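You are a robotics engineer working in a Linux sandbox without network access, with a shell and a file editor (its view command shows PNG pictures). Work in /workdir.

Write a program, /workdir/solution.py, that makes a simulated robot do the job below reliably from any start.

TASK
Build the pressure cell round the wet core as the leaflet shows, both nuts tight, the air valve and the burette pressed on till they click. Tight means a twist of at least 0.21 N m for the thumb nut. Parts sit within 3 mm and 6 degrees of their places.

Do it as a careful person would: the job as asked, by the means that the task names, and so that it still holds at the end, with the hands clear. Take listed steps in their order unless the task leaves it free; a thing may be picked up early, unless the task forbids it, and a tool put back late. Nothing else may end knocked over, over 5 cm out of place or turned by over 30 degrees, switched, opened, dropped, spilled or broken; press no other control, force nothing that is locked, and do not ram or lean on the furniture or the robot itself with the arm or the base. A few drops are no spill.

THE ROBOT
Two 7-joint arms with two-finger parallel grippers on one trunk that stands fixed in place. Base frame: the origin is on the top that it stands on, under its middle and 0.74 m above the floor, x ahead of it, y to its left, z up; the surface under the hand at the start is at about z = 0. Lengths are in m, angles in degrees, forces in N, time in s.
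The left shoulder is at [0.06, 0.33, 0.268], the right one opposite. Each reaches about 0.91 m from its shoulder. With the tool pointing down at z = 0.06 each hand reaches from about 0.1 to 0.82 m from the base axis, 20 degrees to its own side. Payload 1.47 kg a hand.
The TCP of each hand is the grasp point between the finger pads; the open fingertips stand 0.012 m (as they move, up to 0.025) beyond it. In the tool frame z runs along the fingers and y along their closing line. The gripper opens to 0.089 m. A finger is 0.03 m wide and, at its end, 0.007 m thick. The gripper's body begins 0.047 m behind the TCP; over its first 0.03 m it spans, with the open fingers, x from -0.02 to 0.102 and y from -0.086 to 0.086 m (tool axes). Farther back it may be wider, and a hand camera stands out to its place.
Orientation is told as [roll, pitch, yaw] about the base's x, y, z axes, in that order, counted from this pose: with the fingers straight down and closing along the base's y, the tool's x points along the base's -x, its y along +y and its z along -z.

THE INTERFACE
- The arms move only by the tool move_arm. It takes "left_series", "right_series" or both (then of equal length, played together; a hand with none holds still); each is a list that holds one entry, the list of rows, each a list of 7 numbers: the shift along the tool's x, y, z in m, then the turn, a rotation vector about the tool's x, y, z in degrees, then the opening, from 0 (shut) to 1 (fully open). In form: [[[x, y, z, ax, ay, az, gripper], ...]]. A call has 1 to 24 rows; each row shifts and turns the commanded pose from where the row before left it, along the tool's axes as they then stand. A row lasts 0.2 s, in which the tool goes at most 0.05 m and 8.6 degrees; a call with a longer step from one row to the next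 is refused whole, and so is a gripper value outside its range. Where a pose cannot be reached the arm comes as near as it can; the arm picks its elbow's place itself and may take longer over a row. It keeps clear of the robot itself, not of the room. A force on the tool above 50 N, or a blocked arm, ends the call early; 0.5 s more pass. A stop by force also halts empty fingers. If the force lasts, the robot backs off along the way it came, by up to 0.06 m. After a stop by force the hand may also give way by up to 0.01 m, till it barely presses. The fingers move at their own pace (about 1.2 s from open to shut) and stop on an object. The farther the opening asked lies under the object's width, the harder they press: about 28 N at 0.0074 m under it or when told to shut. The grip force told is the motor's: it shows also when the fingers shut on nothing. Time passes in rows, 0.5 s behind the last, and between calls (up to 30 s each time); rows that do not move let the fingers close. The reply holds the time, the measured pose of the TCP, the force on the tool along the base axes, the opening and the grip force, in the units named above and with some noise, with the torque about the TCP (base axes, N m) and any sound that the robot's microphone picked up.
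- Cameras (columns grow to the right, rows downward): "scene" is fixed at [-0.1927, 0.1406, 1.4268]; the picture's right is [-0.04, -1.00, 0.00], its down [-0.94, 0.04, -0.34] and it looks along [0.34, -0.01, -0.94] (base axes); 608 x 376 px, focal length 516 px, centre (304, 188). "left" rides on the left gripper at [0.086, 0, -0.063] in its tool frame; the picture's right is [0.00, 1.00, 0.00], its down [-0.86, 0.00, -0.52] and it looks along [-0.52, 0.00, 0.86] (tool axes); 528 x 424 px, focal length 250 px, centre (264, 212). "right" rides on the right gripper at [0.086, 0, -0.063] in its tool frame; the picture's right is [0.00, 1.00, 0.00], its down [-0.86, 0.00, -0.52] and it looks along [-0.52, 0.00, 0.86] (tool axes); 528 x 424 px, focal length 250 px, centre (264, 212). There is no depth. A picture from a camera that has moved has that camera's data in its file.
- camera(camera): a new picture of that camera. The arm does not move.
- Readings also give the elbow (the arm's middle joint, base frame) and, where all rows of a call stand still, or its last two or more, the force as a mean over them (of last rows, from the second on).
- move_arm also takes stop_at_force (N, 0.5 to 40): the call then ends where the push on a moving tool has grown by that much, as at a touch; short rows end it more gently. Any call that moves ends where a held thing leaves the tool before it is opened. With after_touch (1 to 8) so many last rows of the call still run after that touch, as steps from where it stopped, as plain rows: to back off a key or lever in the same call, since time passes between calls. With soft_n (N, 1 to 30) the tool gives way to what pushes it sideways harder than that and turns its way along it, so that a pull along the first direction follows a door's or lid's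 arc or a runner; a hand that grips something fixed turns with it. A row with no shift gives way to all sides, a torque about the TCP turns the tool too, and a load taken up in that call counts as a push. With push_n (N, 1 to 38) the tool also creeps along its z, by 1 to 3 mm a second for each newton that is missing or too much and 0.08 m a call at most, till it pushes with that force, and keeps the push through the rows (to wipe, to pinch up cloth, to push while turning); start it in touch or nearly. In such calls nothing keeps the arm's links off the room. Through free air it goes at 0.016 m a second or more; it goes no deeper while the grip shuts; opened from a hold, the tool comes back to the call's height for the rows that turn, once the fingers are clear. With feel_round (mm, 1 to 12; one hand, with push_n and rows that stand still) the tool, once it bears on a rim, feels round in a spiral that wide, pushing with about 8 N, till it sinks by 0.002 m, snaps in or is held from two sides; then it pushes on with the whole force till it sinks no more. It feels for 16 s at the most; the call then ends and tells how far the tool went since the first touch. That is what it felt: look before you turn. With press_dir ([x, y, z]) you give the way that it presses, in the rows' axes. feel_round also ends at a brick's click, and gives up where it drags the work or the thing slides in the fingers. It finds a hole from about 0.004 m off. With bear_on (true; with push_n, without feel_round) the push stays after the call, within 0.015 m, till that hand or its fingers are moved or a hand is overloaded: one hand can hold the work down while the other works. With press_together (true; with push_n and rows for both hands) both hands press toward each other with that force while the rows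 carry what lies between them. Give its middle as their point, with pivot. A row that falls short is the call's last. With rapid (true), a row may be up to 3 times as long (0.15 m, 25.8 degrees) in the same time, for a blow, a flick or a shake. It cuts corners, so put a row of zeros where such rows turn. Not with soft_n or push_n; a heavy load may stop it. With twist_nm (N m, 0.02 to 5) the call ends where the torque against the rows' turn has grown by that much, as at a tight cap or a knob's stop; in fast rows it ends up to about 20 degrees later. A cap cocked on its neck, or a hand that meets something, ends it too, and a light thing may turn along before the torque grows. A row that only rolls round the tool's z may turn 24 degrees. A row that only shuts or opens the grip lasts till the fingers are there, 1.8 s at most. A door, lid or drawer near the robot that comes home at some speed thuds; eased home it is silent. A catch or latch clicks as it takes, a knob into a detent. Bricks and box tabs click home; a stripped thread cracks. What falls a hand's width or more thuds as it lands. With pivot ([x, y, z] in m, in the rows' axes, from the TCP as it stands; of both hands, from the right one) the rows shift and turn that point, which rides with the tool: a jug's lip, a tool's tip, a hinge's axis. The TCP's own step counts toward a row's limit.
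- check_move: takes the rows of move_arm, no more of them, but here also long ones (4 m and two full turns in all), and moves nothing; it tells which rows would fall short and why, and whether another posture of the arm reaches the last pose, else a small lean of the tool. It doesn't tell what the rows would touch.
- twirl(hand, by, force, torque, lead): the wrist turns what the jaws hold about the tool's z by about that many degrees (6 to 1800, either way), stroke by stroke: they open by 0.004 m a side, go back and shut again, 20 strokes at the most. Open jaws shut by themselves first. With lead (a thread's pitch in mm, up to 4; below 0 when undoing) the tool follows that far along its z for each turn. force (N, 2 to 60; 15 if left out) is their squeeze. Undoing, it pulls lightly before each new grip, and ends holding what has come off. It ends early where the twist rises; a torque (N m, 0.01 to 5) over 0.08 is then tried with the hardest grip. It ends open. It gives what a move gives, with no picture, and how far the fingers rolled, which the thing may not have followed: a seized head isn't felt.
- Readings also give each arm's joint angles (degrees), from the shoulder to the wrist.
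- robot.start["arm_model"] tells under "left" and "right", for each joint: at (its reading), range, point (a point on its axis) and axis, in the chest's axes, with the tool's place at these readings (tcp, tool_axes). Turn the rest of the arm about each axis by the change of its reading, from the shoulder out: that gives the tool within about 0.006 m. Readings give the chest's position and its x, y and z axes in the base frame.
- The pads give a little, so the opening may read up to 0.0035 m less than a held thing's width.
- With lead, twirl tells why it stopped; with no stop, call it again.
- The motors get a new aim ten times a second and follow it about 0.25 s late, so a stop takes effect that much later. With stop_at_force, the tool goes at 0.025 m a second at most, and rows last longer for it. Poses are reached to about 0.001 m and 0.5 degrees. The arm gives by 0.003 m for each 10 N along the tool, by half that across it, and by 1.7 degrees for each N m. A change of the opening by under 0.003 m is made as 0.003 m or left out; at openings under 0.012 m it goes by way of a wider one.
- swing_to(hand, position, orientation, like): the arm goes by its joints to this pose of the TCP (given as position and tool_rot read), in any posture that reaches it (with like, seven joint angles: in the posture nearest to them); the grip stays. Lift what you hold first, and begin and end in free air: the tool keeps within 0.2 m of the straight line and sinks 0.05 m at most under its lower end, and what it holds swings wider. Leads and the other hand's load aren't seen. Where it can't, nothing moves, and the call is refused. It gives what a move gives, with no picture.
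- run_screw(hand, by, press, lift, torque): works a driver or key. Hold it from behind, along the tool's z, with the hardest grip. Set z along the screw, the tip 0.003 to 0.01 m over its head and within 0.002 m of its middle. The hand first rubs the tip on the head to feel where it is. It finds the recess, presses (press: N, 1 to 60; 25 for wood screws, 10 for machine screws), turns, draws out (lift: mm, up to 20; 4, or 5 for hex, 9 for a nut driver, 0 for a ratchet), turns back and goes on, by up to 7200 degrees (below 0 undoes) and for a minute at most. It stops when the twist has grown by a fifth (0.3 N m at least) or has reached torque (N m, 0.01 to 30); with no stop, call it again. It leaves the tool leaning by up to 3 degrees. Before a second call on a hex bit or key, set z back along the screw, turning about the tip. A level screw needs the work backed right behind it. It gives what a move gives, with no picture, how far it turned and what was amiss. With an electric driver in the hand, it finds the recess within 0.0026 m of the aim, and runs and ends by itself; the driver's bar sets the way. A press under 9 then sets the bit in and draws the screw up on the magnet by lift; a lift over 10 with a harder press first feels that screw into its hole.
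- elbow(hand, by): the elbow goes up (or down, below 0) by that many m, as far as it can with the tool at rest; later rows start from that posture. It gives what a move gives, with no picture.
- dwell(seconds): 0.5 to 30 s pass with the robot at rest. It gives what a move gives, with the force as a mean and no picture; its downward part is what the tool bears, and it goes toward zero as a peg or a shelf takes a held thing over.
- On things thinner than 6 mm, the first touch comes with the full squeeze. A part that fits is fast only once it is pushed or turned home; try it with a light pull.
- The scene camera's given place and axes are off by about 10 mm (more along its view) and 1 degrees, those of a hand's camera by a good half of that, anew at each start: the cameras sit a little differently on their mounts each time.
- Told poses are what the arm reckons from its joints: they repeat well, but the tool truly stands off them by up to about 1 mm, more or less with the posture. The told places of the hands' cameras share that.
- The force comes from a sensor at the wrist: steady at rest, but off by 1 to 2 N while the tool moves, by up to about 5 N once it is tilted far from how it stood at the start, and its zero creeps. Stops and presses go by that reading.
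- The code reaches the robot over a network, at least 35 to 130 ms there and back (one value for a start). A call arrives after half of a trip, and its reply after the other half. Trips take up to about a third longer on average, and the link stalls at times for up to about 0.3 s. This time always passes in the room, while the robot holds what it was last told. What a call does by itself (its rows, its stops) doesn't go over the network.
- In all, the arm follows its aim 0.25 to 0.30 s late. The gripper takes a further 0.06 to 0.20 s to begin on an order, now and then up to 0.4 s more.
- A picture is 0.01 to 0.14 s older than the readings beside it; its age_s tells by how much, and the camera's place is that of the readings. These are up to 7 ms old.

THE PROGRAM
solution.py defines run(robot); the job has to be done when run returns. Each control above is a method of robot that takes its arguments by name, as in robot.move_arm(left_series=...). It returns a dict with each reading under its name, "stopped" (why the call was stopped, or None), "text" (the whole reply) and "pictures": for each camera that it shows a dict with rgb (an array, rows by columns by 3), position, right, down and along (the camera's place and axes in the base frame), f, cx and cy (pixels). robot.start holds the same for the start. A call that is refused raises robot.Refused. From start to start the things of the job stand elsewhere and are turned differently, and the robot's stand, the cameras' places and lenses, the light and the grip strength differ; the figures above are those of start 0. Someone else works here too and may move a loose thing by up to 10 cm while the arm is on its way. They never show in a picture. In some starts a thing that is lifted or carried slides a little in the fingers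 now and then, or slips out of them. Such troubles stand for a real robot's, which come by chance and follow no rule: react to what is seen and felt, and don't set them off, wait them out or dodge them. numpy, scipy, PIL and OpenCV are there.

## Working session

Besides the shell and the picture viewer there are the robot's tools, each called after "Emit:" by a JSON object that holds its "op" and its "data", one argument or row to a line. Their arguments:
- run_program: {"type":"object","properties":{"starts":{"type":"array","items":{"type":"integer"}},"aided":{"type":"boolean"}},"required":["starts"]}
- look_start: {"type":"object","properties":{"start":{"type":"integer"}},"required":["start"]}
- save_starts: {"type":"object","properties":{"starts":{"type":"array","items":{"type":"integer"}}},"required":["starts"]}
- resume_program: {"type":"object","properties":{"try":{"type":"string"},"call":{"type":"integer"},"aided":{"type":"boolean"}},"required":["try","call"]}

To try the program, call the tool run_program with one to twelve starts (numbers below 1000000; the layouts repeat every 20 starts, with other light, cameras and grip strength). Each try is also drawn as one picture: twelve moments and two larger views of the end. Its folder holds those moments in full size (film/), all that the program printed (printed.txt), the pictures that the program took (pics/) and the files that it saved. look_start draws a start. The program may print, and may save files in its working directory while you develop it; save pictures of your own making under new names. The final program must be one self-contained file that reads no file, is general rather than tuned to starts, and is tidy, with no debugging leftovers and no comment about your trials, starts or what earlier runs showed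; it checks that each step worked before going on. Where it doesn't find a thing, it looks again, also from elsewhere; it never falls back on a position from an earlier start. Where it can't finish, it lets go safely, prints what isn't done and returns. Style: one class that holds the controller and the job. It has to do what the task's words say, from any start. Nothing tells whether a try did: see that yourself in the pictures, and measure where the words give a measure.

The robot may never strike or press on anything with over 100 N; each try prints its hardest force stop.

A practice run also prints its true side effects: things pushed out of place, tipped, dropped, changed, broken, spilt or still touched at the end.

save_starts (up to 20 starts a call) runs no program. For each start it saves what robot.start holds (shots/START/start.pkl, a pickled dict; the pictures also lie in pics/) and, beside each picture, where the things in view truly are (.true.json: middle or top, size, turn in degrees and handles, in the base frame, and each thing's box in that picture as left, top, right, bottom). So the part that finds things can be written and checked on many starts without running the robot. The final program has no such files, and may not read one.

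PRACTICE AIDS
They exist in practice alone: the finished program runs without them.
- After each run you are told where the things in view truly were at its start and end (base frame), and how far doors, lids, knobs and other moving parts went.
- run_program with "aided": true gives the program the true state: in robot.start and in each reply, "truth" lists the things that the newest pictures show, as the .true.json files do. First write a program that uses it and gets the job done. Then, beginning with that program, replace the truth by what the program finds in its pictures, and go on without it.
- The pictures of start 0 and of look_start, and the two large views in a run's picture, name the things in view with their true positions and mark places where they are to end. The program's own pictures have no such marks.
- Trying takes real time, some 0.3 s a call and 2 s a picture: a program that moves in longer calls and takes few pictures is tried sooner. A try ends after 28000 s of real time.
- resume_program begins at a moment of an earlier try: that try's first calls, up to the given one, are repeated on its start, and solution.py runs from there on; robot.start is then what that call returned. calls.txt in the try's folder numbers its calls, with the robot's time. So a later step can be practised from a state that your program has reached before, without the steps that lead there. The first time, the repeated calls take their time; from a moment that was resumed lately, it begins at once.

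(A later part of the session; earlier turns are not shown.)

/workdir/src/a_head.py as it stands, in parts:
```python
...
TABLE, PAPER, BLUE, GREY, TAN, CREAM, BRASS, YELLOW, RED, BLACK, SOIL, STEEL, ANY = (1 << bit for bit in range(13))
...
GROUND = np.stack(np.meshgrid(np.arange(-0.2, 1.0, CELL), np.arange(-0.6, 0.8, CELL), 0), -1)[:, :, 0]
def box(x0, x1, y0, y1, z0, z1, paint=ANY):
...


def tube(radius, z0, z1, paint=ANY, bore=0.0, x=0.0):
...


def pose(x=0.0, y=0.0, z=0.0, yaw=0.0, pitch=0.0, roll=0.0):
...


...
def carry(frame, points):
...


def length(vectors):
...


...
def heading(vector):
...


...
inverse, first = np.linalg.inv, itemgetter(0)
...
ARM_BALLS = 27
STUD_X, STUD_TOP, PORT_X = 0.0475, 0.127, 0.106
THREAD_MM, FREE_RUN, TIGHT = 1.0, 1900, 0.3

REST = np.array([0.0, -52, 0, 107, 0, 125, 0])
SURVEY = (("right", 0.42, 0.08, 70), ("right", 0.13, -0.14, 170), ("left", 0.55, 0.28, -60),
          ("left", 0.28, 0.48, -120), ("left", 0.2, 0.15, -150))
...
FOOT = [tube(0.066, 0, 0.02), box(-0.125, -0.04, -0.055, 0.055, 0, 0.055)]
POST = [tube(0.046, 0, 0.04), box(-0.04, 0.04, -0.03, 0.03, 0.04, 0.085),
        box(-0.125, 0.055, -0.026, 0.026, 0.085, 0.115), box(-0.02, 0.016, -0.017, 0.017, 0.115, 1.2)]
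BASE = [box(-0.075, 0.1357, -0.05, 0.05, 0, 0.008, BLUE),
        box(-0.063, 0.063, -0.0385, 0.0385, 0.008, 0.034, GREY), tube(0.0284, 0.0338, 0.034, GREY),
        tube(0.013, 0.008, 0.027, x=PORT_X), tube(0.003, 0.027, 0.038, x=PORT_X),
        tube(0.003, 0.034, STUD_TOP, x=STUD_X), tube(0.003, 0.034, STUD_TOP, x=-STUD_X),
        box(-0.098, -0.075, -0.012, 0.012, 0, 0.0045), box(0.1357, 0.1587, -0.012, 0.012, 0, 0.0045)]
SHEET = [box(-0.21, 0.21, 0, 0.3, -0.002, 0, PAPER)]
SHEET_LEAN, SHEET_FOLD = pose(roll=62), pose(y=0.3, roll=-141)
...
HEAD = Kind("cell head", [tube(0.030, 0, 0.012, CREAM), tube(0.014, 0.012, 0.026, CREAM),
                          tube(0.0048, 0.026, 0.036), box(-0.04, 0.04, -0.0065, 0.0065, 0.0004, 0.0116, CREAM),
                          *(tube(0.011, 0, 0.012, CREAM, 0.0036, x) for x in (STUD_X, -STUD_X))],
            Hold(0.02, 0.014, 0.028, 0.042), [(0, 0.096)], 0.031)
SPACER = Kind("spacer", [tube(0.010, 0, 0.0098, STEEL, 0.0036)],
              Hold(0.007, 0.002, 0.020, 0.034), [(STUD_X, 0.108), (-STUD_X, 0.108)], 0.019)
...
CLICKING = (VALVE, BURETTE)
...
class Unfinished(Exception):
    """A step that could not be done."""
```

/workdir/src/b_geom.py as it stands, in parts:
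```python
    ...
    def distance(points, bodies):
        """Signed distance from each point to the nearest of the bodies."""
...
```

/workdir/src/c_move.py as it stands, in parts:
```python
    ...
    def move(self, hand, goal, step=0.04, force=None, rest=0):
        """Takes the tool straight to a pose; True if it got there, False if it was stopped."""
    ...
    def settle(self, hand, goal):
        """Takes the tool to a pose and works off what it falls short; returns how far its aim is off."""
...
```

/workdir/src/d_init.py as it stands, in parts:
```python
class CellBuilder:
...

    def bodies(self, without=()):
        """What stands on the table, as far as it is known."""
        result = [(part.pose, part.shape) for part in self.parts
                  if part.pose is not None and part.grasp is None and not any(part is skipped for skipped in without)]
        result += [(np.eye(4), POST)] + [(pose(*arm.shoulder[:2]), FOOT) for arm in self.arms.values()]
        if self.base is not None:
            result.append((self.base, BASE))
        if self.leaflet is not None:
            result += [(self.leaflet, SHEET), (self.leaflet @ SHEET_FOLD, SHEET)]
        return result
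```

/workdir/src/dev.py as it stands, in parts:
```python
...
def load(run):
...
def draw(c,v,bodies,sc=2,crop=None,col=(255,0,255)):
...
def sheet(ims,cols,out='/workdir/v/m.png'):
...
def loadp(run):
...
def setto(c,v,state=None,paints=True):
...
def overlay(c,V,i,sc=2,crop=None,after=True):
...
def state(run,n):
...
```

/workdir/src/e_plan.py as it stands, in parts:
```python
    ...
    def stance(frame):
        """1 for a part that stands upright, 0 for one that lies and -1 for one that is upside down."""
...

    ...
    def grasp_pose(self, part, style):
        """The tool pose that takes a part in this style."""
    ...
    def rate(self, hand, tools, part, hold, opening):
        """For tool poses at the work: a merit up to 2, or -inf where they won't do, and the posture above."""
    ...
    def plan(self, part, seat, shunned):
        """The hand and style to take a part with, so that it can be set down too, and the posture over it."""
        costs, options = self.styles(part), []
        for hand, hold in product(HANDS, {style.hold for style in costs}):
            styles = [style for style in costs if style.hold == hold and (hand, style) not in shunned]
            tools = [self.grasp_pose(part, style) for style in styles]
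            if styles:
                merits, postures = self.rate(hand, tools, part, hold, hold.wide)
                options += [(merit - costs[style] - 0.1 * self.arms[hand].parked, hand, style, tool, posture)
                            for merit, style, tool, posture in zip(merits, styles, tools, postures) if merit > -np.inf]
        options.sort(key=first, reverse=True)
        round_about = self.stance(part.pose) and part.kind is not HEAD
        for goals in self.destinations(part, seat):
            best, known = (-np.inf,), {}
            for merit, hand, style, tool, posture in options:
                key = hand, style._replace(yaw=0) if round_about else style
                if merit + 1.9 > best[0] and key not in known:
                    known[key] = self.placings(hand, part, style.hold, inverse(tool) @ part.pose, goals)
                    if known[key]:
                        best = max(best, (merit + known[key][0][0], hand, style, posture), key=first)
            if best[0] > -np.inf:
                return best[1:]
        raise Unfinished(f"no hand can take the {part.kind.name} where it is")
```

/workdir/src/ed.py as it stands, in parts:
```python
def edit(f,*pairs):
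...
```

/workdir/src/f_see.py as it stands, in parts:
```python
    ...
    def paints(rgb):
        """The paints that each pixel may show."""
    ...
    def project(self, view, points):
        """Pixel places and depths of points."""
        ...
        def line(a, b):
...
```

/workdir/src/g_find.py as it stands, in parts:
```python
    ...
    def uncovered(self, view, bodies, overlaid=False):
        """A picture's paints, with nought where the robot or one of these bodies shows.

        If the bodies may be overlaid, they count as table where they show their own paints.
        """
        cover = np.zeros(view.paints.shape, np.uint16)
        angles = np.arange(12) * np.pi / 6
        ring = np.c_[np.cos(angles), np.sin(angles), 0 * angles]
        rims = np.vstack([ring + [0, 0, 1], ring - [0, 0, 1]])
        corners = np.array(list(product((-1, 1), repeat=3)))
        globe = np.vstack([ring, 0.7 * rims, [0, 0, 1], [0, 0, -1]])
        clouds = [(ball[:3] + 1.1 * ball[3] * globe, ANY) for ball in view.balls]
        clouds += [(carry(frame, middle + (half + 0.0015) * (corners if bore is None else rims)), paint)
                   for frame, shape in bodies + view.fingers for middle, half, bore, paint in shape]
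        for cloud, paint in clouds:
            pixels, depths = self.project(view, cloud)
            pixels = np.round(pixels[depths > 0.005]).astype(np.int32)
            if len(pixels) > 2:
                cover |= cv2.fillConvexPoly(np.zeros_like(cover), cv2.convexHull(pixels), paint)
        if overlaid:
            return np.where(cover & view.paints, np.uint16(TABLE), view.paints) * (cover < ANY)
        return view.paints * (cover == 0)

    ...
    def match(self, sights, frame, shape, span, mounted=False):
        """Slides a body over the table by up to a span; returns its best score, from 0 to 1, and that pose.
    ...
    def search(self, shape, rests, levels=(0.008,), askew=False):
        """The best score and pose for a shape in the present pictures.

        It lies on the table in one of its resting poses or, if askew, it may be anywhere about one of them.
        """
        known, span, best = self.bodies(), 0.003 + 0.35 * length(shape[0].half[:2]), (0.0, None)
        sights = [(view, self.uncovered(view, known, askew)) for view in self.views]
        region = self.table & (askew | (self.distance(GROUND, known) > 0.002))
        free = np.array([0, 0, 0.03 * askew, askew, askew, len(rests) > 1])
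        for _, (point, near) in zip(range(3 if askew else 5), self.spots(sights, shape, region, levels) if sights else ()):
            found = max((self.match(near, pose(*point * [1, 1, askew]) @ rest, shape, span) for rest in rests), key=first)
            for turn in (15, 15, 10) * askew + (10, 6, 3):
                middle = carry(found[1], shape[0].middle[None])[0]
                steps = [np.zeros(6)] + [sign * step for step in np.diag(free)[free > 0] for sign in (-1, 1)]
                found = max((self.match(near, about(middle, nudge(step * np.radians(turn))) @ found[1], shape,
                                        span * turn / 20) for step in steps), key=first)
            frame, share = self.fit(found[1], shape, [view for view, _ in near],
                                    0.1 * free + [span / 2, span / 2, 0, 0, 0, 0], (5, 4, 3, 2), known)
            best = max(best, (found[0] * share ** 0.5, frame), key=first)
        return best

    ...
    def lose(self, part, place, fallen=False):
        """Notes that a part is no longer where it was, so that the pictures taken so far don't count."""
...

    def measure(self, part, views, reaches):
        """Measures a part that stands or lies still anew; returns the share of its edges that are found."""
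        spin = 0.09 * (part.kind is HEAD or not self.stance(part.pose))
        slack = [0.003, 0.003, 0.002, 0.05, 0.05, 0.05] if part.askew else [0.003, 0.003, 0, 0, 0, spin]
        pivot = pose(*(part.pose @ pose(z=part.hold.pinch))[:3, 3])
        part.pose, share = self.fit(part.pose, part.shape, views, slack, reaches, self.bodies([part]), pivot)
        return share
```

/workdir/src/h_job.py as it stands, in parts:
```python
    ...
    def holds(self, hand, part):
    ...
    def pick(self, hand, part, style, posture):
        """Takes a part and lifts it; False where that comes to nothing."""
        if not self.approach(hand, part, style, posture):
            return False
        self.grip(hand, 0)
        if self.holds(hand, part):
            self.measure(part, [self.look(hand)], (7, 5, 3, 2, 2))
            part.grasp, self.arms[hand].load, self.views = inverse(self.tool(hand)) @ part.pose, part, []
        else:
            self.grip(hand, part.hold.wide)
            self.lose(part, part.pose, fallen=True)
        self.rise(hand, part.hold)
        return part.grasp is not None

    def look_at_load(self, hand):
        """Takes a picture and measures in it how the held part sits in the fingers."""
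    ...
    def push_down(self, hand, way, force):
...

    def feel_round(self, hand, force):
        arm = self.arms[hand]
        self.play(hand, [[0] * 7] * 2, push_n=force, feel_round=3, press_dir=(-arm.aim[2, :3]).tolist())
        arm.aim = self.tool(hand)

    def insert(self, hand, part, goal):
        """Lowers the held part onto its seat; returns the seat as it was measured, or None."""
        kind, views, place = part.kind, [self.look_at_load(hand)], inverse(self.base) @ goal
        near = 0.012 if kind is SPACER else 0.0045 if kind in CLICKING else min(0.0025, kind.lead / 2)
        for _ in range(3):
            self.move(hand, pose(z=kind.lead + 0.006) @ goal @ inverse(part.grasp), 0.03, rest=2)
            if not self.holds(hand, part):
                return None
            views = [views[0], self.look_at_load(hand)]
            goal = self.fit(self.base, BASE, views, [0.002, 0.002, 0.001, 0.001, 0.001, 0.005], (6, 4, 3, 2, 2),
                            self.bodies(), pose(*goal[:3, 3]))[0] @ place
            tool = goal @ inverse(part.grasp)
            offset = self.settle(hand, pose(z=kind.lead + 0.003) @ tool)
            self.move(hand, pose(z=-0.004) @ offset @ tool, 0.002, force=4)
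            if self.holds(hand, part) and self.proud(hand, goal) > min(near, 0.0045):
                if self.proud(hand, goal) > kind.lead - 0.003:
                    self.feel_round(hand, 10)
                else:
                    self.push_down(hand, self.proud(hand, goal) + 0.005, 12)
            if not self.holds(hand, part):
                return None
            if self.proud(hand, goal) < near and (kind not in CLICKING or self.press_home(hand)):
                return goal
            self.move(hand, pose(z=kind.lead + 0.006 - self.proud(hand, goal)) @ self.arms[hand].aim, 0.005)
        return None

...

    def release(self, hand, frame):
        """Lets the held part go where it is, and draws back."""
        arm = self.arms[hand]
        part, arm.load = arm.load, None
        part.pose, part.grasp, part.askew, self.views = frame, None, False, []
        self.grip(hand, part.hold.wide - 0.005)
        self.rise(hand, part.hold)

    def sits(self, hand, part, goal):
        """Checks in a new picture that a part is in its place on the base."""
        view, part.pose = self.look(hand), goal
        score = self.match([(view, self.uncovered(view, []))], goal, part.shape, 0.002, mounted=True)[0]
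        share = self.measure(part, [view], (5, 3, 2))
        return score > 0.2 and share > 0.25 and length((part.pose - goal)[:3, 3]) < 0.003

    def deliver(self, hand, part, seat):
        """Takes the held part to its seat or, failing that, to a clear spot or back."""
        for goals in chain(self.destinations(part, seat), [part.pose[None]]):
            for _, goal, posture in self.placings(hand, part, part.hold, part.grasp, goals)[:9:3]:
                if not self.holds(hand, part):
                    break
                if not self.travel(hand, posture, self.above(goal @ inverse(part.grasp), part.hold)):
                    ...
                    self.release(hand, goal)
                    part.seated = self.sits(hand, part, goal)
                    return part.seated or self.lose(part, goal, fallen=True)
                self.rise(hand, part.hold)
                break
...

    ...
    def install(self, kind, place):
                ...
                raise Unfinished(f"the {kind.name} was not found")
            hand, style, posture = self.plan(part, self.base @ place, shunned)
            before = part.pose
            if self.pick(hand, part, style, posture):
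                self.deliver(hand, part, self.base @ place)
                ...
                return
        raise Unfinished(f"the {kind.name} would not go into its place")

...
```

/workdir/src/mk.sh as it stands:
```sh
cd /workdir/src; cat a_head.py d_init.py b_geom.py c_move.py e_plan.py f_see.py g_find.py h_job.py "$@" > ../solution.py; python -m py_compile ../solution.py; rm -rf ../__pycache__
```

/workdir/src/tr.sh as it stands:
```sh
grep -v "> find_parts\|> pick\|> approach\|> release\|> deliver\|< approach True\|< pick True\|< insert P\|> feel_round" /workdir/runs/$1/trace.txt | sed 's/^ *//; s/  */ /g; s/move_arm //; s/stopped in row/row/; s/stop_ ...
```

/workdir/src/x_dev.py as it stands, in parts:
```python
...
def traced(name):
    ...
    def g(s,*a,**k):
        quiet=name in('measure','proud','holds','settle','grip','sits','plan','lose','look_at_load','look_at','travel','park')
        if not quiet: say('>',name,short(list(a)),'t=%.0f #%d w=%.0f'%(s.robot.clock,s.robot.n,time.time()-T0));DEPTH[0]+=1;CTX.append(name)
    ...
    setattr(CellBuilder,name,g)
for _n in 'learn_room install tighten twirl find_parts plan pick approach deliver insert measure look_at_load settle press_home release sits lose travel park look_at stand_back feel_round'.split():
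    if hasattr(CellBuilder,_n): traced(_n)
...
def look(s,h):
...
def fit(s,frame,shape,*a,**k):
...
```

```bash
cd /workdir/src; mkdir -p old/v24 && cp [a-h]_*.py old/v24/; cat > /tmp/e1.py <<'EOF'
from ed import edit
edit('a_head.py',
 ("STUD_X, STUD_TOP, PORT_X = 0.0475, 0.127, 0.106\n","STUD_X, PORT_X = 0.0475, 0.106\n"),
 (("BASE = [box(-0.075","SHEET = "),'''BASE = [box(-0.075, 0.1357, -0.05, 0.05, 0, 0.007, BLUE),
        box(-0.063, 0.063, -0.0385, 0.0385, 0.007, 0.033, GREY), tube(0.0284, 0.0328, 0.033, GREY),
        tube(0.013, 0.007, 0.026, x=PORT_X), tube(0.003, 0.026, 0.037, x=PORT_X),
        tube(0.003, 0.033, 0.126, x=STUD_X), tube(0.003, 0.033, 0.126, x=-STUD_X),
        box(-0.098, -0.075, -0.012, 0.012, 0, 0.004), box(0.1357, 0.1587, -0.012, 0.012, 0, 0.004)]
'''),
 ("THREAD_MM, FREE_RUN, TIGHT = 1.0, 1900, 0.3\n",'''THREAD_MM, FREE_RUN, TIGHT = 1.0, 1900, 0.3
TAPS = [np.eye(4)] + [pose(yaw=360 * i / count) @ pose(radius) @ pose(yaw=-360 * i / count)
                      for radius, count in ((0.001, 6), (0.0019, 11), (0.0028, 16)) for i in range(count)]
'''))
edit('h_job.py',
 (("    def feel_round(","    def release("),'''    def tap_in(self, hand, goal, taps):
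        """Taps on a seat, and round it, till the held part sinks in; True if it does."""
        part = self.arms[hand].load
        kind, tool = part.kind, goal @ inverse(part.grasp)
        near = 0.012 if kind is SPACER else 0.0068 if kind in CLICKING else min(0.0025, kind.lead / 2)
        for tap in taps:
            offset = self.settle(hand, pose(z=kind.lead + 0.003) @ tap @ tool)
            self.move(hand, pose(z=-0.004) @ offset @ tap @ tool, 0.0015, force=10 if kind in CLICKING else 4)
            proud = self.proud(hand, goal)
            if kind not in CLICKING and min(near, 0.0045) < proud < kind.lead - 0.0035:
                self.push_down(hand, proud + 0.005, 12)
            if not self.holds(hand, part):
                break
            if self.proud(hand, goal) < near:
                return True
            self.move(hand, pose(z=kind.lead + 0.003 - self.proud(hand, goal)) @ self.arms[hand].aim, 0.005)
        return False

    def press_home(self, hand):
        """Presses the held part on till it clicks."""
        for force in (14, 20, 26, 32, 38):
            self.push_down(hand, 0.016, force)
            if self.clicked:
                self.push_down(hand, 0.012, force)
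                break
        return self.clicked

    def insert(self, hand, part, goal):
        """Lowers the held part onto its seat; returns the seat as it was measured, or None."""
        kind, views, place = part.kind, [self.look_at_load(hand)], inverse(self.base) @ goal
        for count in (7, 18, len(TAPS)):
            self.move(hand, pose(z=kind.lead + 0.006) @ goal @ inverse(part.grasp), 0.03, rest=2)
            if not self.holds(hand, part):
                break
            views, self.clicked = [views[0], self.look_at_load(hand)], False
            goal = self.fit(self.base, BASE, views, [0.002, 0.002, 0.001, 0.001, 0.001, 0.005], (6, 4, 3, 2, 2),
                            self.bodies(), pose(*goal[:3, 3]))[0] @ place
            if self.tap_in(hand, goal, TAPS[:count]) and (kind not in CLICKING or self.press_home(hand)):
                return goal
            self.move(hand, pose(z=kind.lead + 0.006 - self.proud(hand, goal)) @ self.arms[hand].aim, 0.005)
        return None

'''),
 (("    def sits(","    def deliver("),'''    def inspect(self, hand, part, goal):
        """Checks in a new picture that a part is in its place on the base."""
        view, part.pose = self.look(hand), goal
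        score = self.match([(view, self.uncovered(view, []))], goal, part.shape, 0.002, mounted=True)[0]
        if score > 0.2 and self.measure(part, [view], (5, 3, 2)) > 0.25:
            part.seated = length((part.pose - goal)[:3, 3]) < 0.003
        else:
            self.lose(part, goal, fallen=True)

'''),
 ('''                    part.seated = self.sits(hand, part, goal)
                    return part.seated or self.lose(part, goal, fallen=True)
''','''                    return self.inspect(hand, part, goal)
'''),
 ('''            hand, style, posture = self.plan(part, self.base @ place, shunned)
            before = part.pose
''','''            way, before = self.plan(part, self.base @ place, shunned), part.pose
            if way is None:
                self.lose(part, before, fallen=True)
                shunned.clear()
                continue
            hand, style, posture = way
'''),
 ('''raise Unfinished(f"the {kind.name} would not go into its place")''','''raise Unfinished(f"the {kind.name} could not be brought into its place")'''))
edit('e_plan.py',
 ('''        raise Unfinished(f"no hand can take the {part.kind.name} where it is")\n''','''        return None\n'''),
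 ('''"""The hand and style to take a part with, so that it can be set down too, and the posture over it."""''','''"""The hand and style to take a part with, so that it can be set down too, and the posture over it; or None."""'''))
edit('g_find.py',
 ('''"""Measures a part that stands or lies still anew; returns the share of its edges that are found."""''','''"""Measures a part at rest anew; returns the share of its edges that are found in the last picture."""'''),
 ('''        pivot = pose(*(part.pose @ pose(z=part.hold.pinch))[:3, 3])
        part.pose, share = self.fit(part.pose, part.shape, views, slack, reaches, self.bodies([part]), pivot)
        return share
''','''        pivot, others = pose(*(part.pose @ pose(z=part.hold.pinch))[:3, 3]), self.bodies([part])
        part.pose = self.fit(part.pose, part.shape, views, slack, reaches, others, pivot)[0]
        return self.fit(part.pose, part.shape, views[-1:], np.divide(slack, 10), reaches[-1:], others, pivot)[1]
'''),
 ('''        region = self.table & (askew | (self.distance(GROUND, known) > 0.002))
''','''        barred = [(frame, body) for frame, body in known if not askew or any(body is it for it in (SHEET, POST, FOOT))]
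        region = self.table & (self.distance(GROUND, barred) > (0.02 if askew else 0.002))
'''))
edit('x_dev.py',("press_home release sits lose","press_home release inspect lose"),("'settle','grip','sits',","'settle','grip',"))
EOF
python /tmp/e1.py; grep -n STUD_TOP *.py | grep -v "^t[0-9]"; sh mk.sh x_dev.py; cat dev.py | head -70; cat t14.py
```

```text
a_head.py:93:STUD_X, STUD_TOP, PORT_X = 0.0475, 0.127, 0.106
a_head.py:108:        tube(0.003, 0.034, STUD_TOP, x=STUD_X), tube(0.003, 0.034, STUD_TOP, x=-STUD_X),
import pickle,numpy as np,cv2,sys,time,os
np.set_printoptions(precision=4,suppress=True,linewidth=170)
FILES='a_head d_init b_geom c_move e_plan f_see g_find h_job'.split()
exec(''.join(open(f'/workdir/src/{f}.py').read() for f in FILES if os.path.exists(f'/workdir/src/{f}.py')))
def load(run):
    LOG,TR,start=pickle.load(open(f'/workdir/runs/{run}/log.pkl','rb'))
    c=CellBuilder(SimpleNamespace(start=start));V=[]
    for n in ('scene','left','right'):
        v=c.make_view(n,start['pictures'][n]);v.tag='start';v.truth=start.get('truth');V.append(v)
    for h,tag,r,p,T in LOG:
        c.reply=r;v=c.make_view(h,p);v.tag=tag;v.truth=T;v.reply=r;V.append(v)
    return c,V,TR
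def draw(c,v,bodies,sc=2,crop=None,col=(255,0,255)):
    im=cv2.resize(v.rgb,None,fx=sc,fy=sc,interpolation=cv2.INTER_CUBIC);eye=c.camera(v)[:3,3];U=[]
    for F,sh in bodies:
        le=(inverse(F)@c.camera(v))[:3,3];P,_=c.outline(sh,le,3*max(length(le),0.08)/v.f);P=carry(F,P)
        P=P[c.trace(eye,P-eye,list(bodies)+[f for f in v.fingers],-0.0003)[0]>=1];u=(c.project(v,P)[0]+0.5)*sc-0.5;U.append(u)
        for p in u[(abs(u)<5000).all(1)]: cv2.circle(im,(int(round(p[0])),int(round(p[1]))),1 if sc>2 else 0,col,-1)
    if crop:
        m=(U[0].min(0)+U[0].max(0))/2 if len(U[0]) else (264*sc,212*sc);im=cv2.getRectSubPix(im,crop,(float(round(m[0]))+0.5,float(round(m[1]))+0.5))
    return im
def sheet(ims,cols,out='/workdir/v/m.png'):
    ims=list(ims)
    while len(ims)%cols: ims.append(ims[0]*0)
    cv2.imwrite(out,np.vstack([np.hstack(ims[i:i+cols]) for i in range(0,len(ims),cols)])[:,:,::-1])
def truth_parts(TR):
    out=[]
    for t in TR:
        for k in KINDS:
            if k.name==t['name']:
                x,y,z=t['centre'];h=max(s.middle[2]+s.half[2] for s in k.shape)
                P=pose(x,y,t['foot_top_z'][0],t['yaw']) if t['tilt']<45 else pose(x,y,z,t['yaw'],90)@pose(z=-h/2)
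                out.append(SimpleNamespace(kind=k,shape=k.shape,pose=P))
    return out
def truth_leaflet(TR):
    L=[t for t in TR if t['name']=='leaflet'][0];return pose(*L['centre'][:2],0,L['yaw'])@pose(y=-0.095)@SHEET_LEAN
K={k.name:k for k in KINDS}
def loadp(run):
    import glob
    d=glob.glob(f'/workdir/runs/*{run}*')[-1] if not os.path.isdir(f'/workdir/runs/{run}') else f'/workdir/runs/{run}'
    P=pickle.load(open(d+'/pics.pkl','rb'));s=int(d.split('start')[-1])%20
    c=CellBuilder(SimpleNamespace(start=pickle.load(open(f'/workdir/shots/{s}/start.pkl','rb'))));V=[]
    for p in P:
        v=SimpleNamespace(**p);v.rgb=cv2.imdecode(p['jpg'],1);v.fingers=[(v.frame,c.finger_shape(min(v.width,FULL_OPENING)))];V.append(v)
    return c,V
def setto(c,v,state=None,paints=True):
    st=state or v
    c.arms[v.name].mount=v.mount if st.name!=v.name else st.mount;c.base=st.base;c.leaflet=st.leaflet
    if paints and not hasattr(v,'paints'): v.paints=c.paints(v.rgb)
    for p,(n,P,g,se) in zip(c.parts,st.parts): p.pose,p.grasp,p.seated=P,g,se
def overlay(c,V,i,sc=2,crop=None,after=True):
    v=V[i];setto(c,v,V[min(i+after,len(V)-1)],False);B=[]
    for p,(n,P,g,se) in zip(c.parts,v.parts):
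        if p.grasp is not None: B.insert(0,(v.frame@p.grasp,p.shape))
        elif g is not None: B.insert(0,(v.frame@g,p.shape))
        elif p.pose is not None: B.append((p.pose,p.shape))
    if c.base is not None: B.append((c.base,BASE))
    im=draw(c,v,B,sc) if B else cv2.resize(v.rgb,None,fx=sc,fy=sc)
    if crop: im=np.ascontiguousarray(im[int(crop[1]*sc):int(crop[3]*sc),int(crop[0]*sc):int(crop[2]*sc)])
    cv2.putText(im,f'{i} {v.name[0]} {v.ctx.split("/")[-1]}',(3,14),0,0.5,(255,255,0),1);return im
def state(run,n):
    st=pickle.load(open(f'/workdir/runs/{run}/state{n}.pkl' if run else n,'rb'));c=CellBuilder.__new__(CellBuilder)
    parts=[SimpleNamespace(**dict(dict(fallen=False,askew=False,reach=None)|p,kind=K[p['kind']],shape=K[p['kind']].shape,hold=K[p['kind']].hold)) for p in st.pop('parts')]
    vars(c).update(st,parts=parts,views=[]);return c
from dev import *
import t5lib
for s in sys.argv[1:]:
    f=f'/workdir/src/room{s}.pkl'
    if not os.path.exists(f):
        class B(t5lib.B):
            def circle_base(s,h): s.views+=[v for v in s.cal if v.name==h];return []
            def fit(s,f,sh,views,*a,**k): return CellBuilder.fit(s,f,sh,views or s.views,*a,**k)
        c,V,TR=load(f'017_start{s}');c.__class__=B;c.pend=[[v for v in V if v.tag=='survey']];c.cal=[v for v in V if v.tag=='cal'];c.sc=[];c.reply=c.robot.start
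        c.learn_room();c.spot_parts();print(c.sc);tp=truth_parts(TR)
        for p in c.parts:
            if p.pose is None: p.pose=[q for q in tp if q.kind is p.kind and all(o.pose is None or length((o.pose-q.pose)[:2,3])>0.01 for o in c.parts)][0].pose
        pickle.dump({x:y for x,y in vars(c).items() if x not in('robot','parts','views','overview','pend','cal')}|{'parts':[dict(vars(p),kind=p.kind.name,shape=None) for p in c.parts]},open(f,'wb'))
    c=state(None,f);print(s,c.base[:2,3],heading(c.base[:,0]))
    for k in KINDS:
        for p,(x,z) in zip([p for p in c.parts if p.kind is k],k.seats):
            seat=c.base@pose(x,0,z)
            for n in range(4):
              t=time.time()
              try:
                h,st,q=c.plan(p,seat,set());T=c.grasp_pose(p,st)
                for j,goals in enumerate(c.destinations(p,seat)):
                    pl=c.placings(h,p,st.hold,inverse(T)@p.pose,goals)
                    if pl: break
                m=c.rate(h,[T],p,st.hold,st.hold.wide)[0][0]
                if j or n or m<1.3 or pl[0][0]<1.3 or (abs(st.tilt)>20 and k is not VALVE): print('  ',k.name,p.pose[:2,3].round(2),h,st.hold.pinch,st.hold.low,st[1:],round(m,2),'->',j,pl[0][1][:2,3].round(2) if j else '',len(pl),round(pl[0][0],2),round(time.time()-t,1))
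                p.pose=pl[0][1]
                if j==0: break
              except Unfinished as e: print('  ',e,p.pose[:2,3]);break
            p.pose=seat;p.seated=TrueTraceback (most recent call last):
  File "/tmp/e1.py", line 1, in <module>
    from ed import edit
ModuleNotFoundError: No module named 'ed'
```

```bash
cd /workdir/src; cp /tmp/e1.py e1.py; python e1.py; rm e1.py; grep -n STUD_TOP [a-h]_*.py; sh mk.sh x_dev.py; ls ../runs/024_start118/*.pkl; sh tr.sh 024_start118 150 | tail -12
```

```text
../runs/024_start118/pics.pkl
../runs/024_start118/state116.pkl
../runs/024_start118/state160.pkl
../runs/024_start118/state205.pkl
../runs/024_start118/state230.pkl
../runs/024_start118/state39.pkl
../runs/024_start118/state67.pkl
../runs/024_start118/state91.pkl
settle (right,P[0.3029 0.1488 0.1608]/30) = P[-0.0001 0. -0.0006]/0
#226 {'f': 4} [0.3028, 0.1489, 0.1579] [0.1, -30.0, -15.2] w 0.0192 F [0.0, 0.0, -0.1] M [-0.03, -0.02, 0.0] {'stopped': 'row 4 (right hand): the forc
proud 19.1 side [-0.14 0.12]
proud 19.1 side [-0.14 0.12]
#227 {'push_n': 10, 'feel_round': 3} [0.3074, 0.1476, 0.1366] [1.3, -30.8, -15.9] w 0.0189 F [0.5, -0.7, 1.5] M [-0.05, -0.01, 0.0] {'stopped': 'row 2
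proud -2.1 side [ 5.03 -0.76]
match 0.74
measure (spacer,(view73)) P[0.3091 0.1471 0.1074]/0 0.7692
sits (right,spacer,P[0.309 0.147 0.1074]/0) = True
< deliver True
> install (spacer,P[-0.0475 0. 0.108 ]/0) t=327 #230 w=664
> stand_back () t=327 #230 w=665
```

```bash
cd /workdir/src; cat > t32.py <<'EOF'
from dev import *
c=state('024_start118',230)
p=[p for p in c.parts if p.kind is SPACER and not p.seated][0];print(p.pose[:3,3],c.base[:3,3],heading(c.base[:,0]))
print([(q.kind.name,q.pose[:2,3]) for q in c.parts if not q.seated])
seat=c.base@pose(-STUD_X,0,0.108)
for dx,dy in((0,0),(0.002,0),(-0.002,0),(0,0.002),(0,-0.002),(-0.004,0),(0,0.004)):
    p.pose=pose(0.075+dx,-0.017+dy);t=time.time()
    r=c.plan(p,seat,set())
    if r:
        h,st,q=r;print(dx,dy,h,st[1:],c.rate(h,[c.grasp_pose(p,st)],p,st.hold,st.hold.wide)[0],q.round(),round(time.time()-t,1))
    else: print(dx,dy,None)
EOF
python t32.py; python - <<'EOF'
import json,glob
for s in range(20):
    T=json.load(open(glob.glob(f'/workdir/shots/{s}/pics/*scene.true.json')[0])) if glob.glob(f'/workdir/shots/{s}/pics/*scene.true.json') else None
    if T is None: print(glob.glob(f'/workdir/shots/{s}/*'));break
    T=T if isinstance(T,list) else T.get('things',T)
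    print(s,[(t['name'][-7:],round(t['centre'][0],3),round(t['centre'][1],3)) for t in T if (t['centre'][0]**2+t['centre'][1]**2)**.5<0.16])
EOF
```

```text
[0.5436 0.0895 0.    ] [0.3432 0.1803 0.    ] -135.15761049791936
[('air valve', array([0.451, 0.191])), ('burette', array([ 0.2467, -0.0173])), ('thumb nut', array([0.1539, 0.0731])), ('thumb nut', array([ 0.2685, -0.215 ])), ('spacer', array([0.5436, 0.0895]))]
0 0 right (165, -30, 0) [1.3282] [ 68. -28.   0. 151.  33.  65.  66.] 0.6
0.002 0 right (165, -30, 0) [1.3293] [ 67. -27.   0. 151.  33.  65.  65.] 0.6
-0.002 0 right (165, -30, 0) [1.328] [ 68. -28.   0. 151.  33.  65.  66.] 0.5
0 0.002 right (165, -30, 0) [1.1079] [ 68. -27.   0. 151.  33.  65.  66.] 0.6
0 -0.002 right (165, -30, 0) [1.5571] [ 67. -28.   0. 152.  33.  65.  66.] 0.5
-0.004 0 right (165, -30, 0) [1.1649] [ 68. -28.   0. 152.  33.  64.  66.] 0.5
0 0.004 right (0, 30, 0) [1.0084] [  68.  -20.    0.  145.   30.   71. -125.] 0.6
0 []
1 [('spacer', 0.158, -0.012)]
2 []
3 [('umb nut', 0.129, 0.023)]
4 [('spacer', 0.115, -0.021)]
5 [('spacer', 0.142, 0.062), ('burette', 0.127, -0.045), ('umb nut', 0.07, -0.108)]
6 []
7 [('spacer', 0.108, 0.109)]
8 [('spacer', 0.136, -0.042), ('burette', 0.066, -0.097)]
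9 []
10 []
11 [('umb nut', 0.108, 0.114)]
12 []
13 [('burette', 0.125, -0.024)]
14 [('ll head', 0.117, -0.039), ('spacer', 0.04, -0.153)]
15 []
16 [('ll head', 0.091, 0.087), ('umb nut', 0.091, -0.007)]
17 [('burette', 0.061, -0.052)]
18 [('spacer', 0.075, -0.017)]
19 [('umb nut', 0.147, 0.052)]
```

```bash
cd /workdir/src; cat ../runs/024_start118/printed.txt | tail -5; sh tr.sh 024_start118 150 | grep -n "spacer" | head -20; python - <<'EOF'
import pickle
st=pickle.load(open('/workdir/runs/024_start118/state230.pkl','rb'))
for p in st['parts']: print(p['kind'],p['seated'],p['pose'][:3,3].round(4))
EOF
```

```text
Stopped: no hand can take the spacer where it is. Not done: fit the spacer, fit the thumb nut, fit the thumb nut, tighten the thumb nuts, fit the air valve, fit the burette.
END cpu=49 wall=671
18:search ['spacer'] 19 (0.6693,P[0.1921 0.0081 0. ]/0) 
19:search ['spacer'] 19 (0.3688,P[ 0.0711 -0.0196 0. ]/0) 
20:search ['spacer'] 20 (0.3669,P[0.5411 0.0873 0. ]/0) 
21:search ['spacer'] 21 (0.3953,P[0.5436 0.0895 0. ]/0) 
160:> install (spacer,P[0.0475 0. 0.108 ]/0) t=295 #205 w=584
161:plan (spacer,P[0.3095 0.1468 0.108 ]/0,0) = (right,S(285,-30,0),[ 78 3 0 118 -13 86 -23])
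162:measure (spacer,(view67)) P[0.1929 0.0109 0. ]/0 0.8367
163:measure (spacer,(view67,view68)) P[0.1935 0.0093 0. ]/0 0.7016
165:measure (spacer,(view68,view69)) P[0.1934 0.0092 0. ]/0 0.5202
167:measure (spacer,(view70)) P[0.1947 0.0046 0. ]/0 0.7455
168:> insert (right,spacer,P[0.3095 0.1468 0.108 ]/0) t=312 #219 w=621
179:measure (spacer,(view73)) P[0.3091 0.1471 0.1074]/0 0.7692
180:sits (right,spacer,P[0.309 0.147 0.1074]/0) = True
182:> install (spacer,P[-0.0475 0. 0.108 ]/0) t=327 #230 w=664
cell head True [0.3441 0.1795 0.0957]
wet core True [0.3437 0.1805 0.0412]
porous disc True [0.3426 0.1798 0.0302]
seal collar True [0.3427 0.1807 0.083 ]
seal sleeve True [0.3433 0.1819 0.0343]
air valve False [0.451 0.191 0.011]
burette False [ 0.2467 -0.0173  0.    ]
thumb nut False [0.1539 0.0731 0.    ]
thumb nut False [ 0.2685 -0.215   0.    ]
spacer True [0.3091 0.1471 0.1074]
spacer False [0.5436 0.0895 0.    ]
```

```bash
cd /workdir/src; python - <<'EOF'
from dev import *
c,V=loadp('024_start118')
last=None
for v in V:
    s=[(t['name'],np.round(t['centre'],4).tolist()) for t in v.truth or [] if 'spacer' in t['name']]
    if s and s!=last: print(v.n,v.ctx[-25:],s)
    last=s or last
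ims=[overlay(c,V,i,2,(130,170,400,424)) for i in (68,69,70,71,72)]
v=V[18];setto(c,v,V[25],False)
for i in range(17,24):
    v=V[i];u=c.project(v,np.array([0.5436,0.0895,0]))[0];print(i,u)
v=V[20];setto(c,v,V[25],False);u=c.project(v,np.array([0.5436,0.0895,0]))[0]
ims.append(cv2.resize(v.rgb,ims[0].shape[1::-1]))
sheet(ims,3)
EOF
```

```text
0 learn_room [('spacer', [0.075, -0.017, 0.005]), ('spacer', [0.193, 0.01, 0.005])]
18 install/find_parts [('spacer', [0.193, 0.01, 0.005])]
33 install/pick/approach [('spacer', [0.075, -0.017, 0.005]), ('spacer', [0.193, 0.01, 0.005])]
34 install/pick/approach [('spacer', [0.193, 0.01, 0.005])]
37 install/deliver/insert [('spacer', [0.075, -0.017, 0.005]), ('spacer', [0.193, 0.01, 0.005])]
38 install/deliver/insert [('spacer', [0.193, 0.01, 0.005])]
40 install/pick/approach [('spacer', [0.075, -0.017, 0.005]), ('spacer', [0.193, 0.01, 0.005])]
41 install/pick/approach [('spacer', [0.193, 0.01, 0.005])]
44 install/find_parts [('spacer', [0.075, -0.017, 0.005]), ('spacer', [0.193, 0.01, 0.005])]
45 install/find_parts [('spacer', [0.193, 0.01, 0.005])]
51 install/deliver/insert [('spacer', [0.075, -0.017, 0.005]), ('spacer', [0.193, 0.01, 0.005])]
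70 install/pick [('spacer', [0.075, -0.017, 0.005]), ('spacer', [0.194, 0.01, 0.005])]
71 install/deliver/insert [('spacer', [0.075, -0.017, 0.005]), ('spacer', [0.305, 0.149, 0.194])]
72 install/deliver/insert [('spacer', [0.075, -0.017, 0.005]), ('spacer', [0.305, 0.148, 0.139])]
73 install/deliver [('spacer', [0.075, -0.017, 0.005]), ('spacer', [0.31, 0.148, 0.113])]
17 [-542.5965 -198.2966]
18 [264.0814 214.2194]
19 [ 322.9978 -697.7766]
20 [  2128.8422 -25785.8642]
21 [  5793.9655 -68482.1152]
22 [  5828.4188 -68540.9305]
23 [100.0452 221.5358]
```

View /workdir/v/m.png

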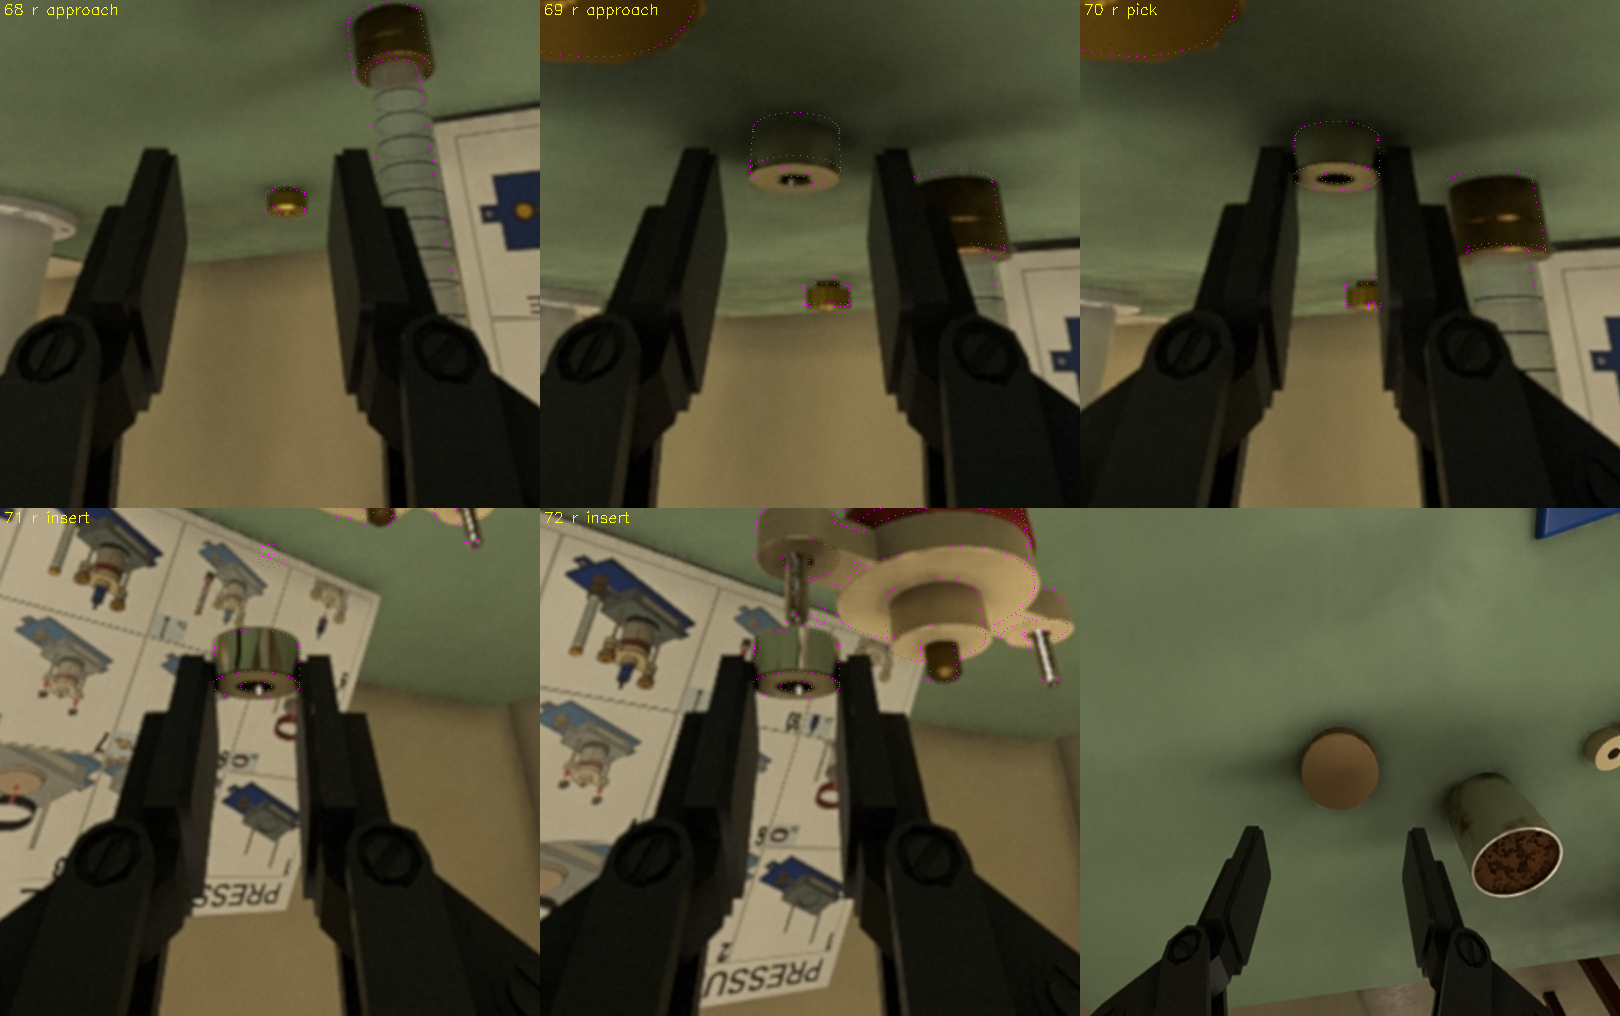

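```bash
cd /workdir/src; python - <<'EOF'
from dev import *
c,V=loadp('024_start118')
v=V[18];setto(c,v,V[25],False)
print(c.leaflet[:3,3],heading(c.leaflet[:,0]),(inverse(c.leaflet@inverse(SHEET_LEAN))@[0.5436,0.0895,0,1]))
TR=[t for v in V for t in v.truth or [] if t['name']=='leaflet'][0];print(TR)
ims=[]
for i in range(24):
    v=V[i];setto(c,v,V[25],False);u=c.project(v,np.array([0.5436,0.0895,0]))[0]
    if (u>10).all() and (u<[518,414]).all():
        im=draw(c,v,[(pose(0.5436,0.0895),SPACER.shape),(c.leaflet,SHEET),(c.leaflet@SHEET_FOLD,SHEET)],3,(400,400));cv2.putText(im,str(i),(3,14),0,.5,(255,255,0));ims.append(im)
sheet(ims[-8:],4)
EOF
```

```text
[0.471  0.0444 0.    ] -144.01555472318344 [-0.0852  0.0061 -0.      1.    ]
{'name': 'leaflet', 'centre': [0.527, -0.03, 0.133], 'size': [0.42, 0.193, 0.265], 'yaw': -143.0, 'tilt': 0, 'foot_top_z': [0.0, 0.265]}
```

View /workdir/v/m.png

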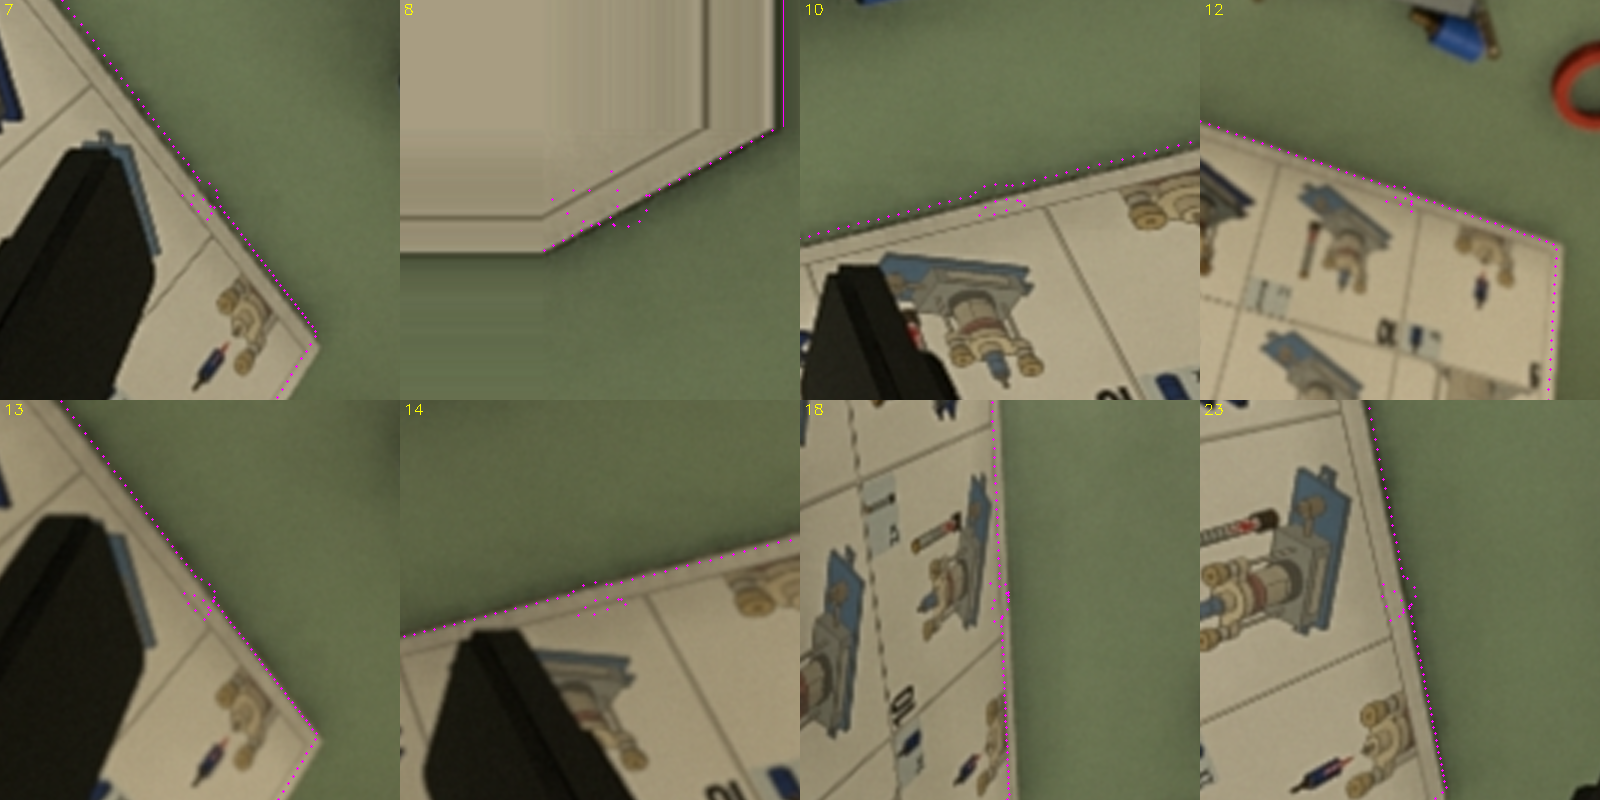

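```bash
cd /workdir/src; cat > e1.py <<'EOF'
from ed import edit
edit('d_init.py',
 (("    def bodies(",None),'''    def fixtures(self):
        """The robot's own stand and, once it is found, the leaflet."""
        result = [(np.eye(4), POST)] + [(pose(*arm.shoulder[:2]), FOOT) for arm in self.arms.values()]
        if self.leaflet is not None:
            result += [(self.leaflet, SHEET), (self.leaflet @ SHEET_FOLD, SHEET)]
        return result

    def bodies(self, without=()):
        """What stands on the table, as far as it is known."""
        result = [(part.pose, part.shape) for part in self.parts
                  if part.pose is not None and part.grasp is None and not any(part is skipped for skipped in without)]
        return result + self.fixtures() + [(self.base, BASE)] * (self.base is not None)
'''))
edit('g_find.py',
 ('''        barred = [(frame, body) for frame, body in known if not askew or any(body is it for it in (SHEET, POST, FOOT))]
        region = self.table & (self.distance(GROUND, barred) > (0.02 if askew else 0.002))
''','''        region = self.table & (self.distance(GROUND, self.fixtures()) > 0.009)
        region &= askew | (self.distance(GROUND, known) > 0.002)
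'''),
 ('''            best = max(best, (found[0] * share ** 0.5, frame), key=first)
''','''            if self.distance(carry(frame, shape[0].middle[None]), self.fixtures())[0] > 0.007:
                best = max(best, (found[0] * share ** 0.5, frame), key=first)
'''),
 ("view.paints) * (cover < ANY)","view.paints) * (cover & (ANY | PAPER) == 0)"),
 ("If the bodies may be overlaid, they count as table where they show their own paints.","If the bodies may be overlaid, all but the leaflet count as table where they show their own paints."),
 (("    def measure(",None),'''    def measure(self, part, views, reaches, gripped=False):
        """Measures a part at rest anew; returns the share of its edges that are found in the last picture.

        A part that has just been gripped can only have shifted along the fingers' closing line.
        """
        spin = 0.09 * (part.kind is HEAD or not self.stance(part.pose))
        slack = np.array([0.003, 0.003, 0.002, 0.05, 0.05, 0.05] if part.askew else [0.003, 0.003, 0, 0, 0, spin])
        slack[1] *= 0.05 if gripped and not part.askew else 1
        pivot = pose(*(part.pose @ pose(z=part.hold.pinch))[:3, 3], heading(views[-1].frame[:, 1]))
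        others = self.bodies([part])
        part.pose = self.fit(part.pose, part.shape, views, slack, reaches, others, pivot)[0]
        return self.fit(part.pose, part.shape, views[-1:], slack / 10, reaches[-1:], others, pivot)[1]
'''))
edit('h_job.py',("self.measure(part, [self.look(hand)], (7, 5, 3, 2, 2))","self.measure(part, [self.look(hand)], (7, 5, 3, 2, 2), gripped=True)"))
EOF
python e1.py; rm e1.py; sh mk.sh x_dev.py; cat t28.py; cat t31.py
```

```text
from dev import *
import glob
for r in sys.argv[2:]:
    P=pickle.load(open(glob.glob(f'/workdir/runs/{r}')[0]+'/pics.pkl','rb'));out=[]
    for p,q in zip(P,P[1:]+P[-1:]):
        for (n,F,g,se),(n2,F2,g2,se2) in zip(p['parts'],q['parts']):
            T=[t for t in p['truth'] or [] if t['name']==n]
            if n.split()[-1]==sys.argv[1] and T and (g is not None and p['ctx'].endswith('insert') or F is not None and F[2,3]>0.02 and p['ctx'].endswith('deliver') and not se and g is None):
                E=p['frame']@(g2 if g2 is not None else g) if g is not None else F;t=T[0];h=height(K[n].shape)
                e=np.array(t['centre'])-(E@pose(z=h/2))[:3,3];a=p['frame'][:3,1];b=np.cross(a,[0,0,1])
                out.append('%d%s e(%.1f,%.1f,%.1f) tilt %s/%.0f'%(p['n'],'' if g is not None else 'REL',e@b*1e3,e@a*1e3,e[2]*1e3,t['tilt'],np.degrees(np.arccos(min(E[2,2],1)))))
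    print(r[-3:],' | '.join(out[-7:]))
from dev import *
import glob
A={}
for d in sorted(glob.glob(f'/workdir/runs/{sys.argv[1]}*')):
    c,V=loadp(d.split('/')[-1])
    for i,v in enumerate(V[:-1]):
        if not v.ctx.endswith('pick') or v.frame[2,2]>-0.99: continue
        j=[k for k,(n,F,g,se) in enumerate(V[i+1].parts) if g is not None]
        if not j: continue
        row=[]
        for w in V[i-3:i+1]:
            setto(c,w,V[i+1] if w is v else v,False);p=c.parts[j[0]];p.grasp=None;p.hold=p.kind.hold;p.askew=False
            T=[t for t in w.truth if t['name']==p.kind.name and length(t['centre'][:2]-p.pose[:2,3])<0.01]
            if not T or p.pose[2,2]<0.999: break
            P0=p.pose;c.measure(p,[w],(7,5,3,2,2));R=w.frame[:2,:2].T*1e3;row+=list(R@(T[0]['centre'][:2]-p.pose[:2,3]))
            if w is v:
                F,_=c.fit(p.pose,p.shape,V[i-3:i],[.003,.003,.003,0,0,0],(5,3,2,2),c.bodies([p]));row+=[F[2,3]*1e3,(R@([t for t in V[i-1].truth if t['name']==p.kind.name and length(t['centre'][:2]-p.pose[:2,3])<0.01][0]['centre'][:2]-F[:2,3]))[0]]
        else: A.setdefault(p.kind.name,[]).append(row)
for n,a in A.items(): print(n.split()[-1],len(a),np.mean(a,0).round(1),'sd',np.std(a,0).round(1))
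```

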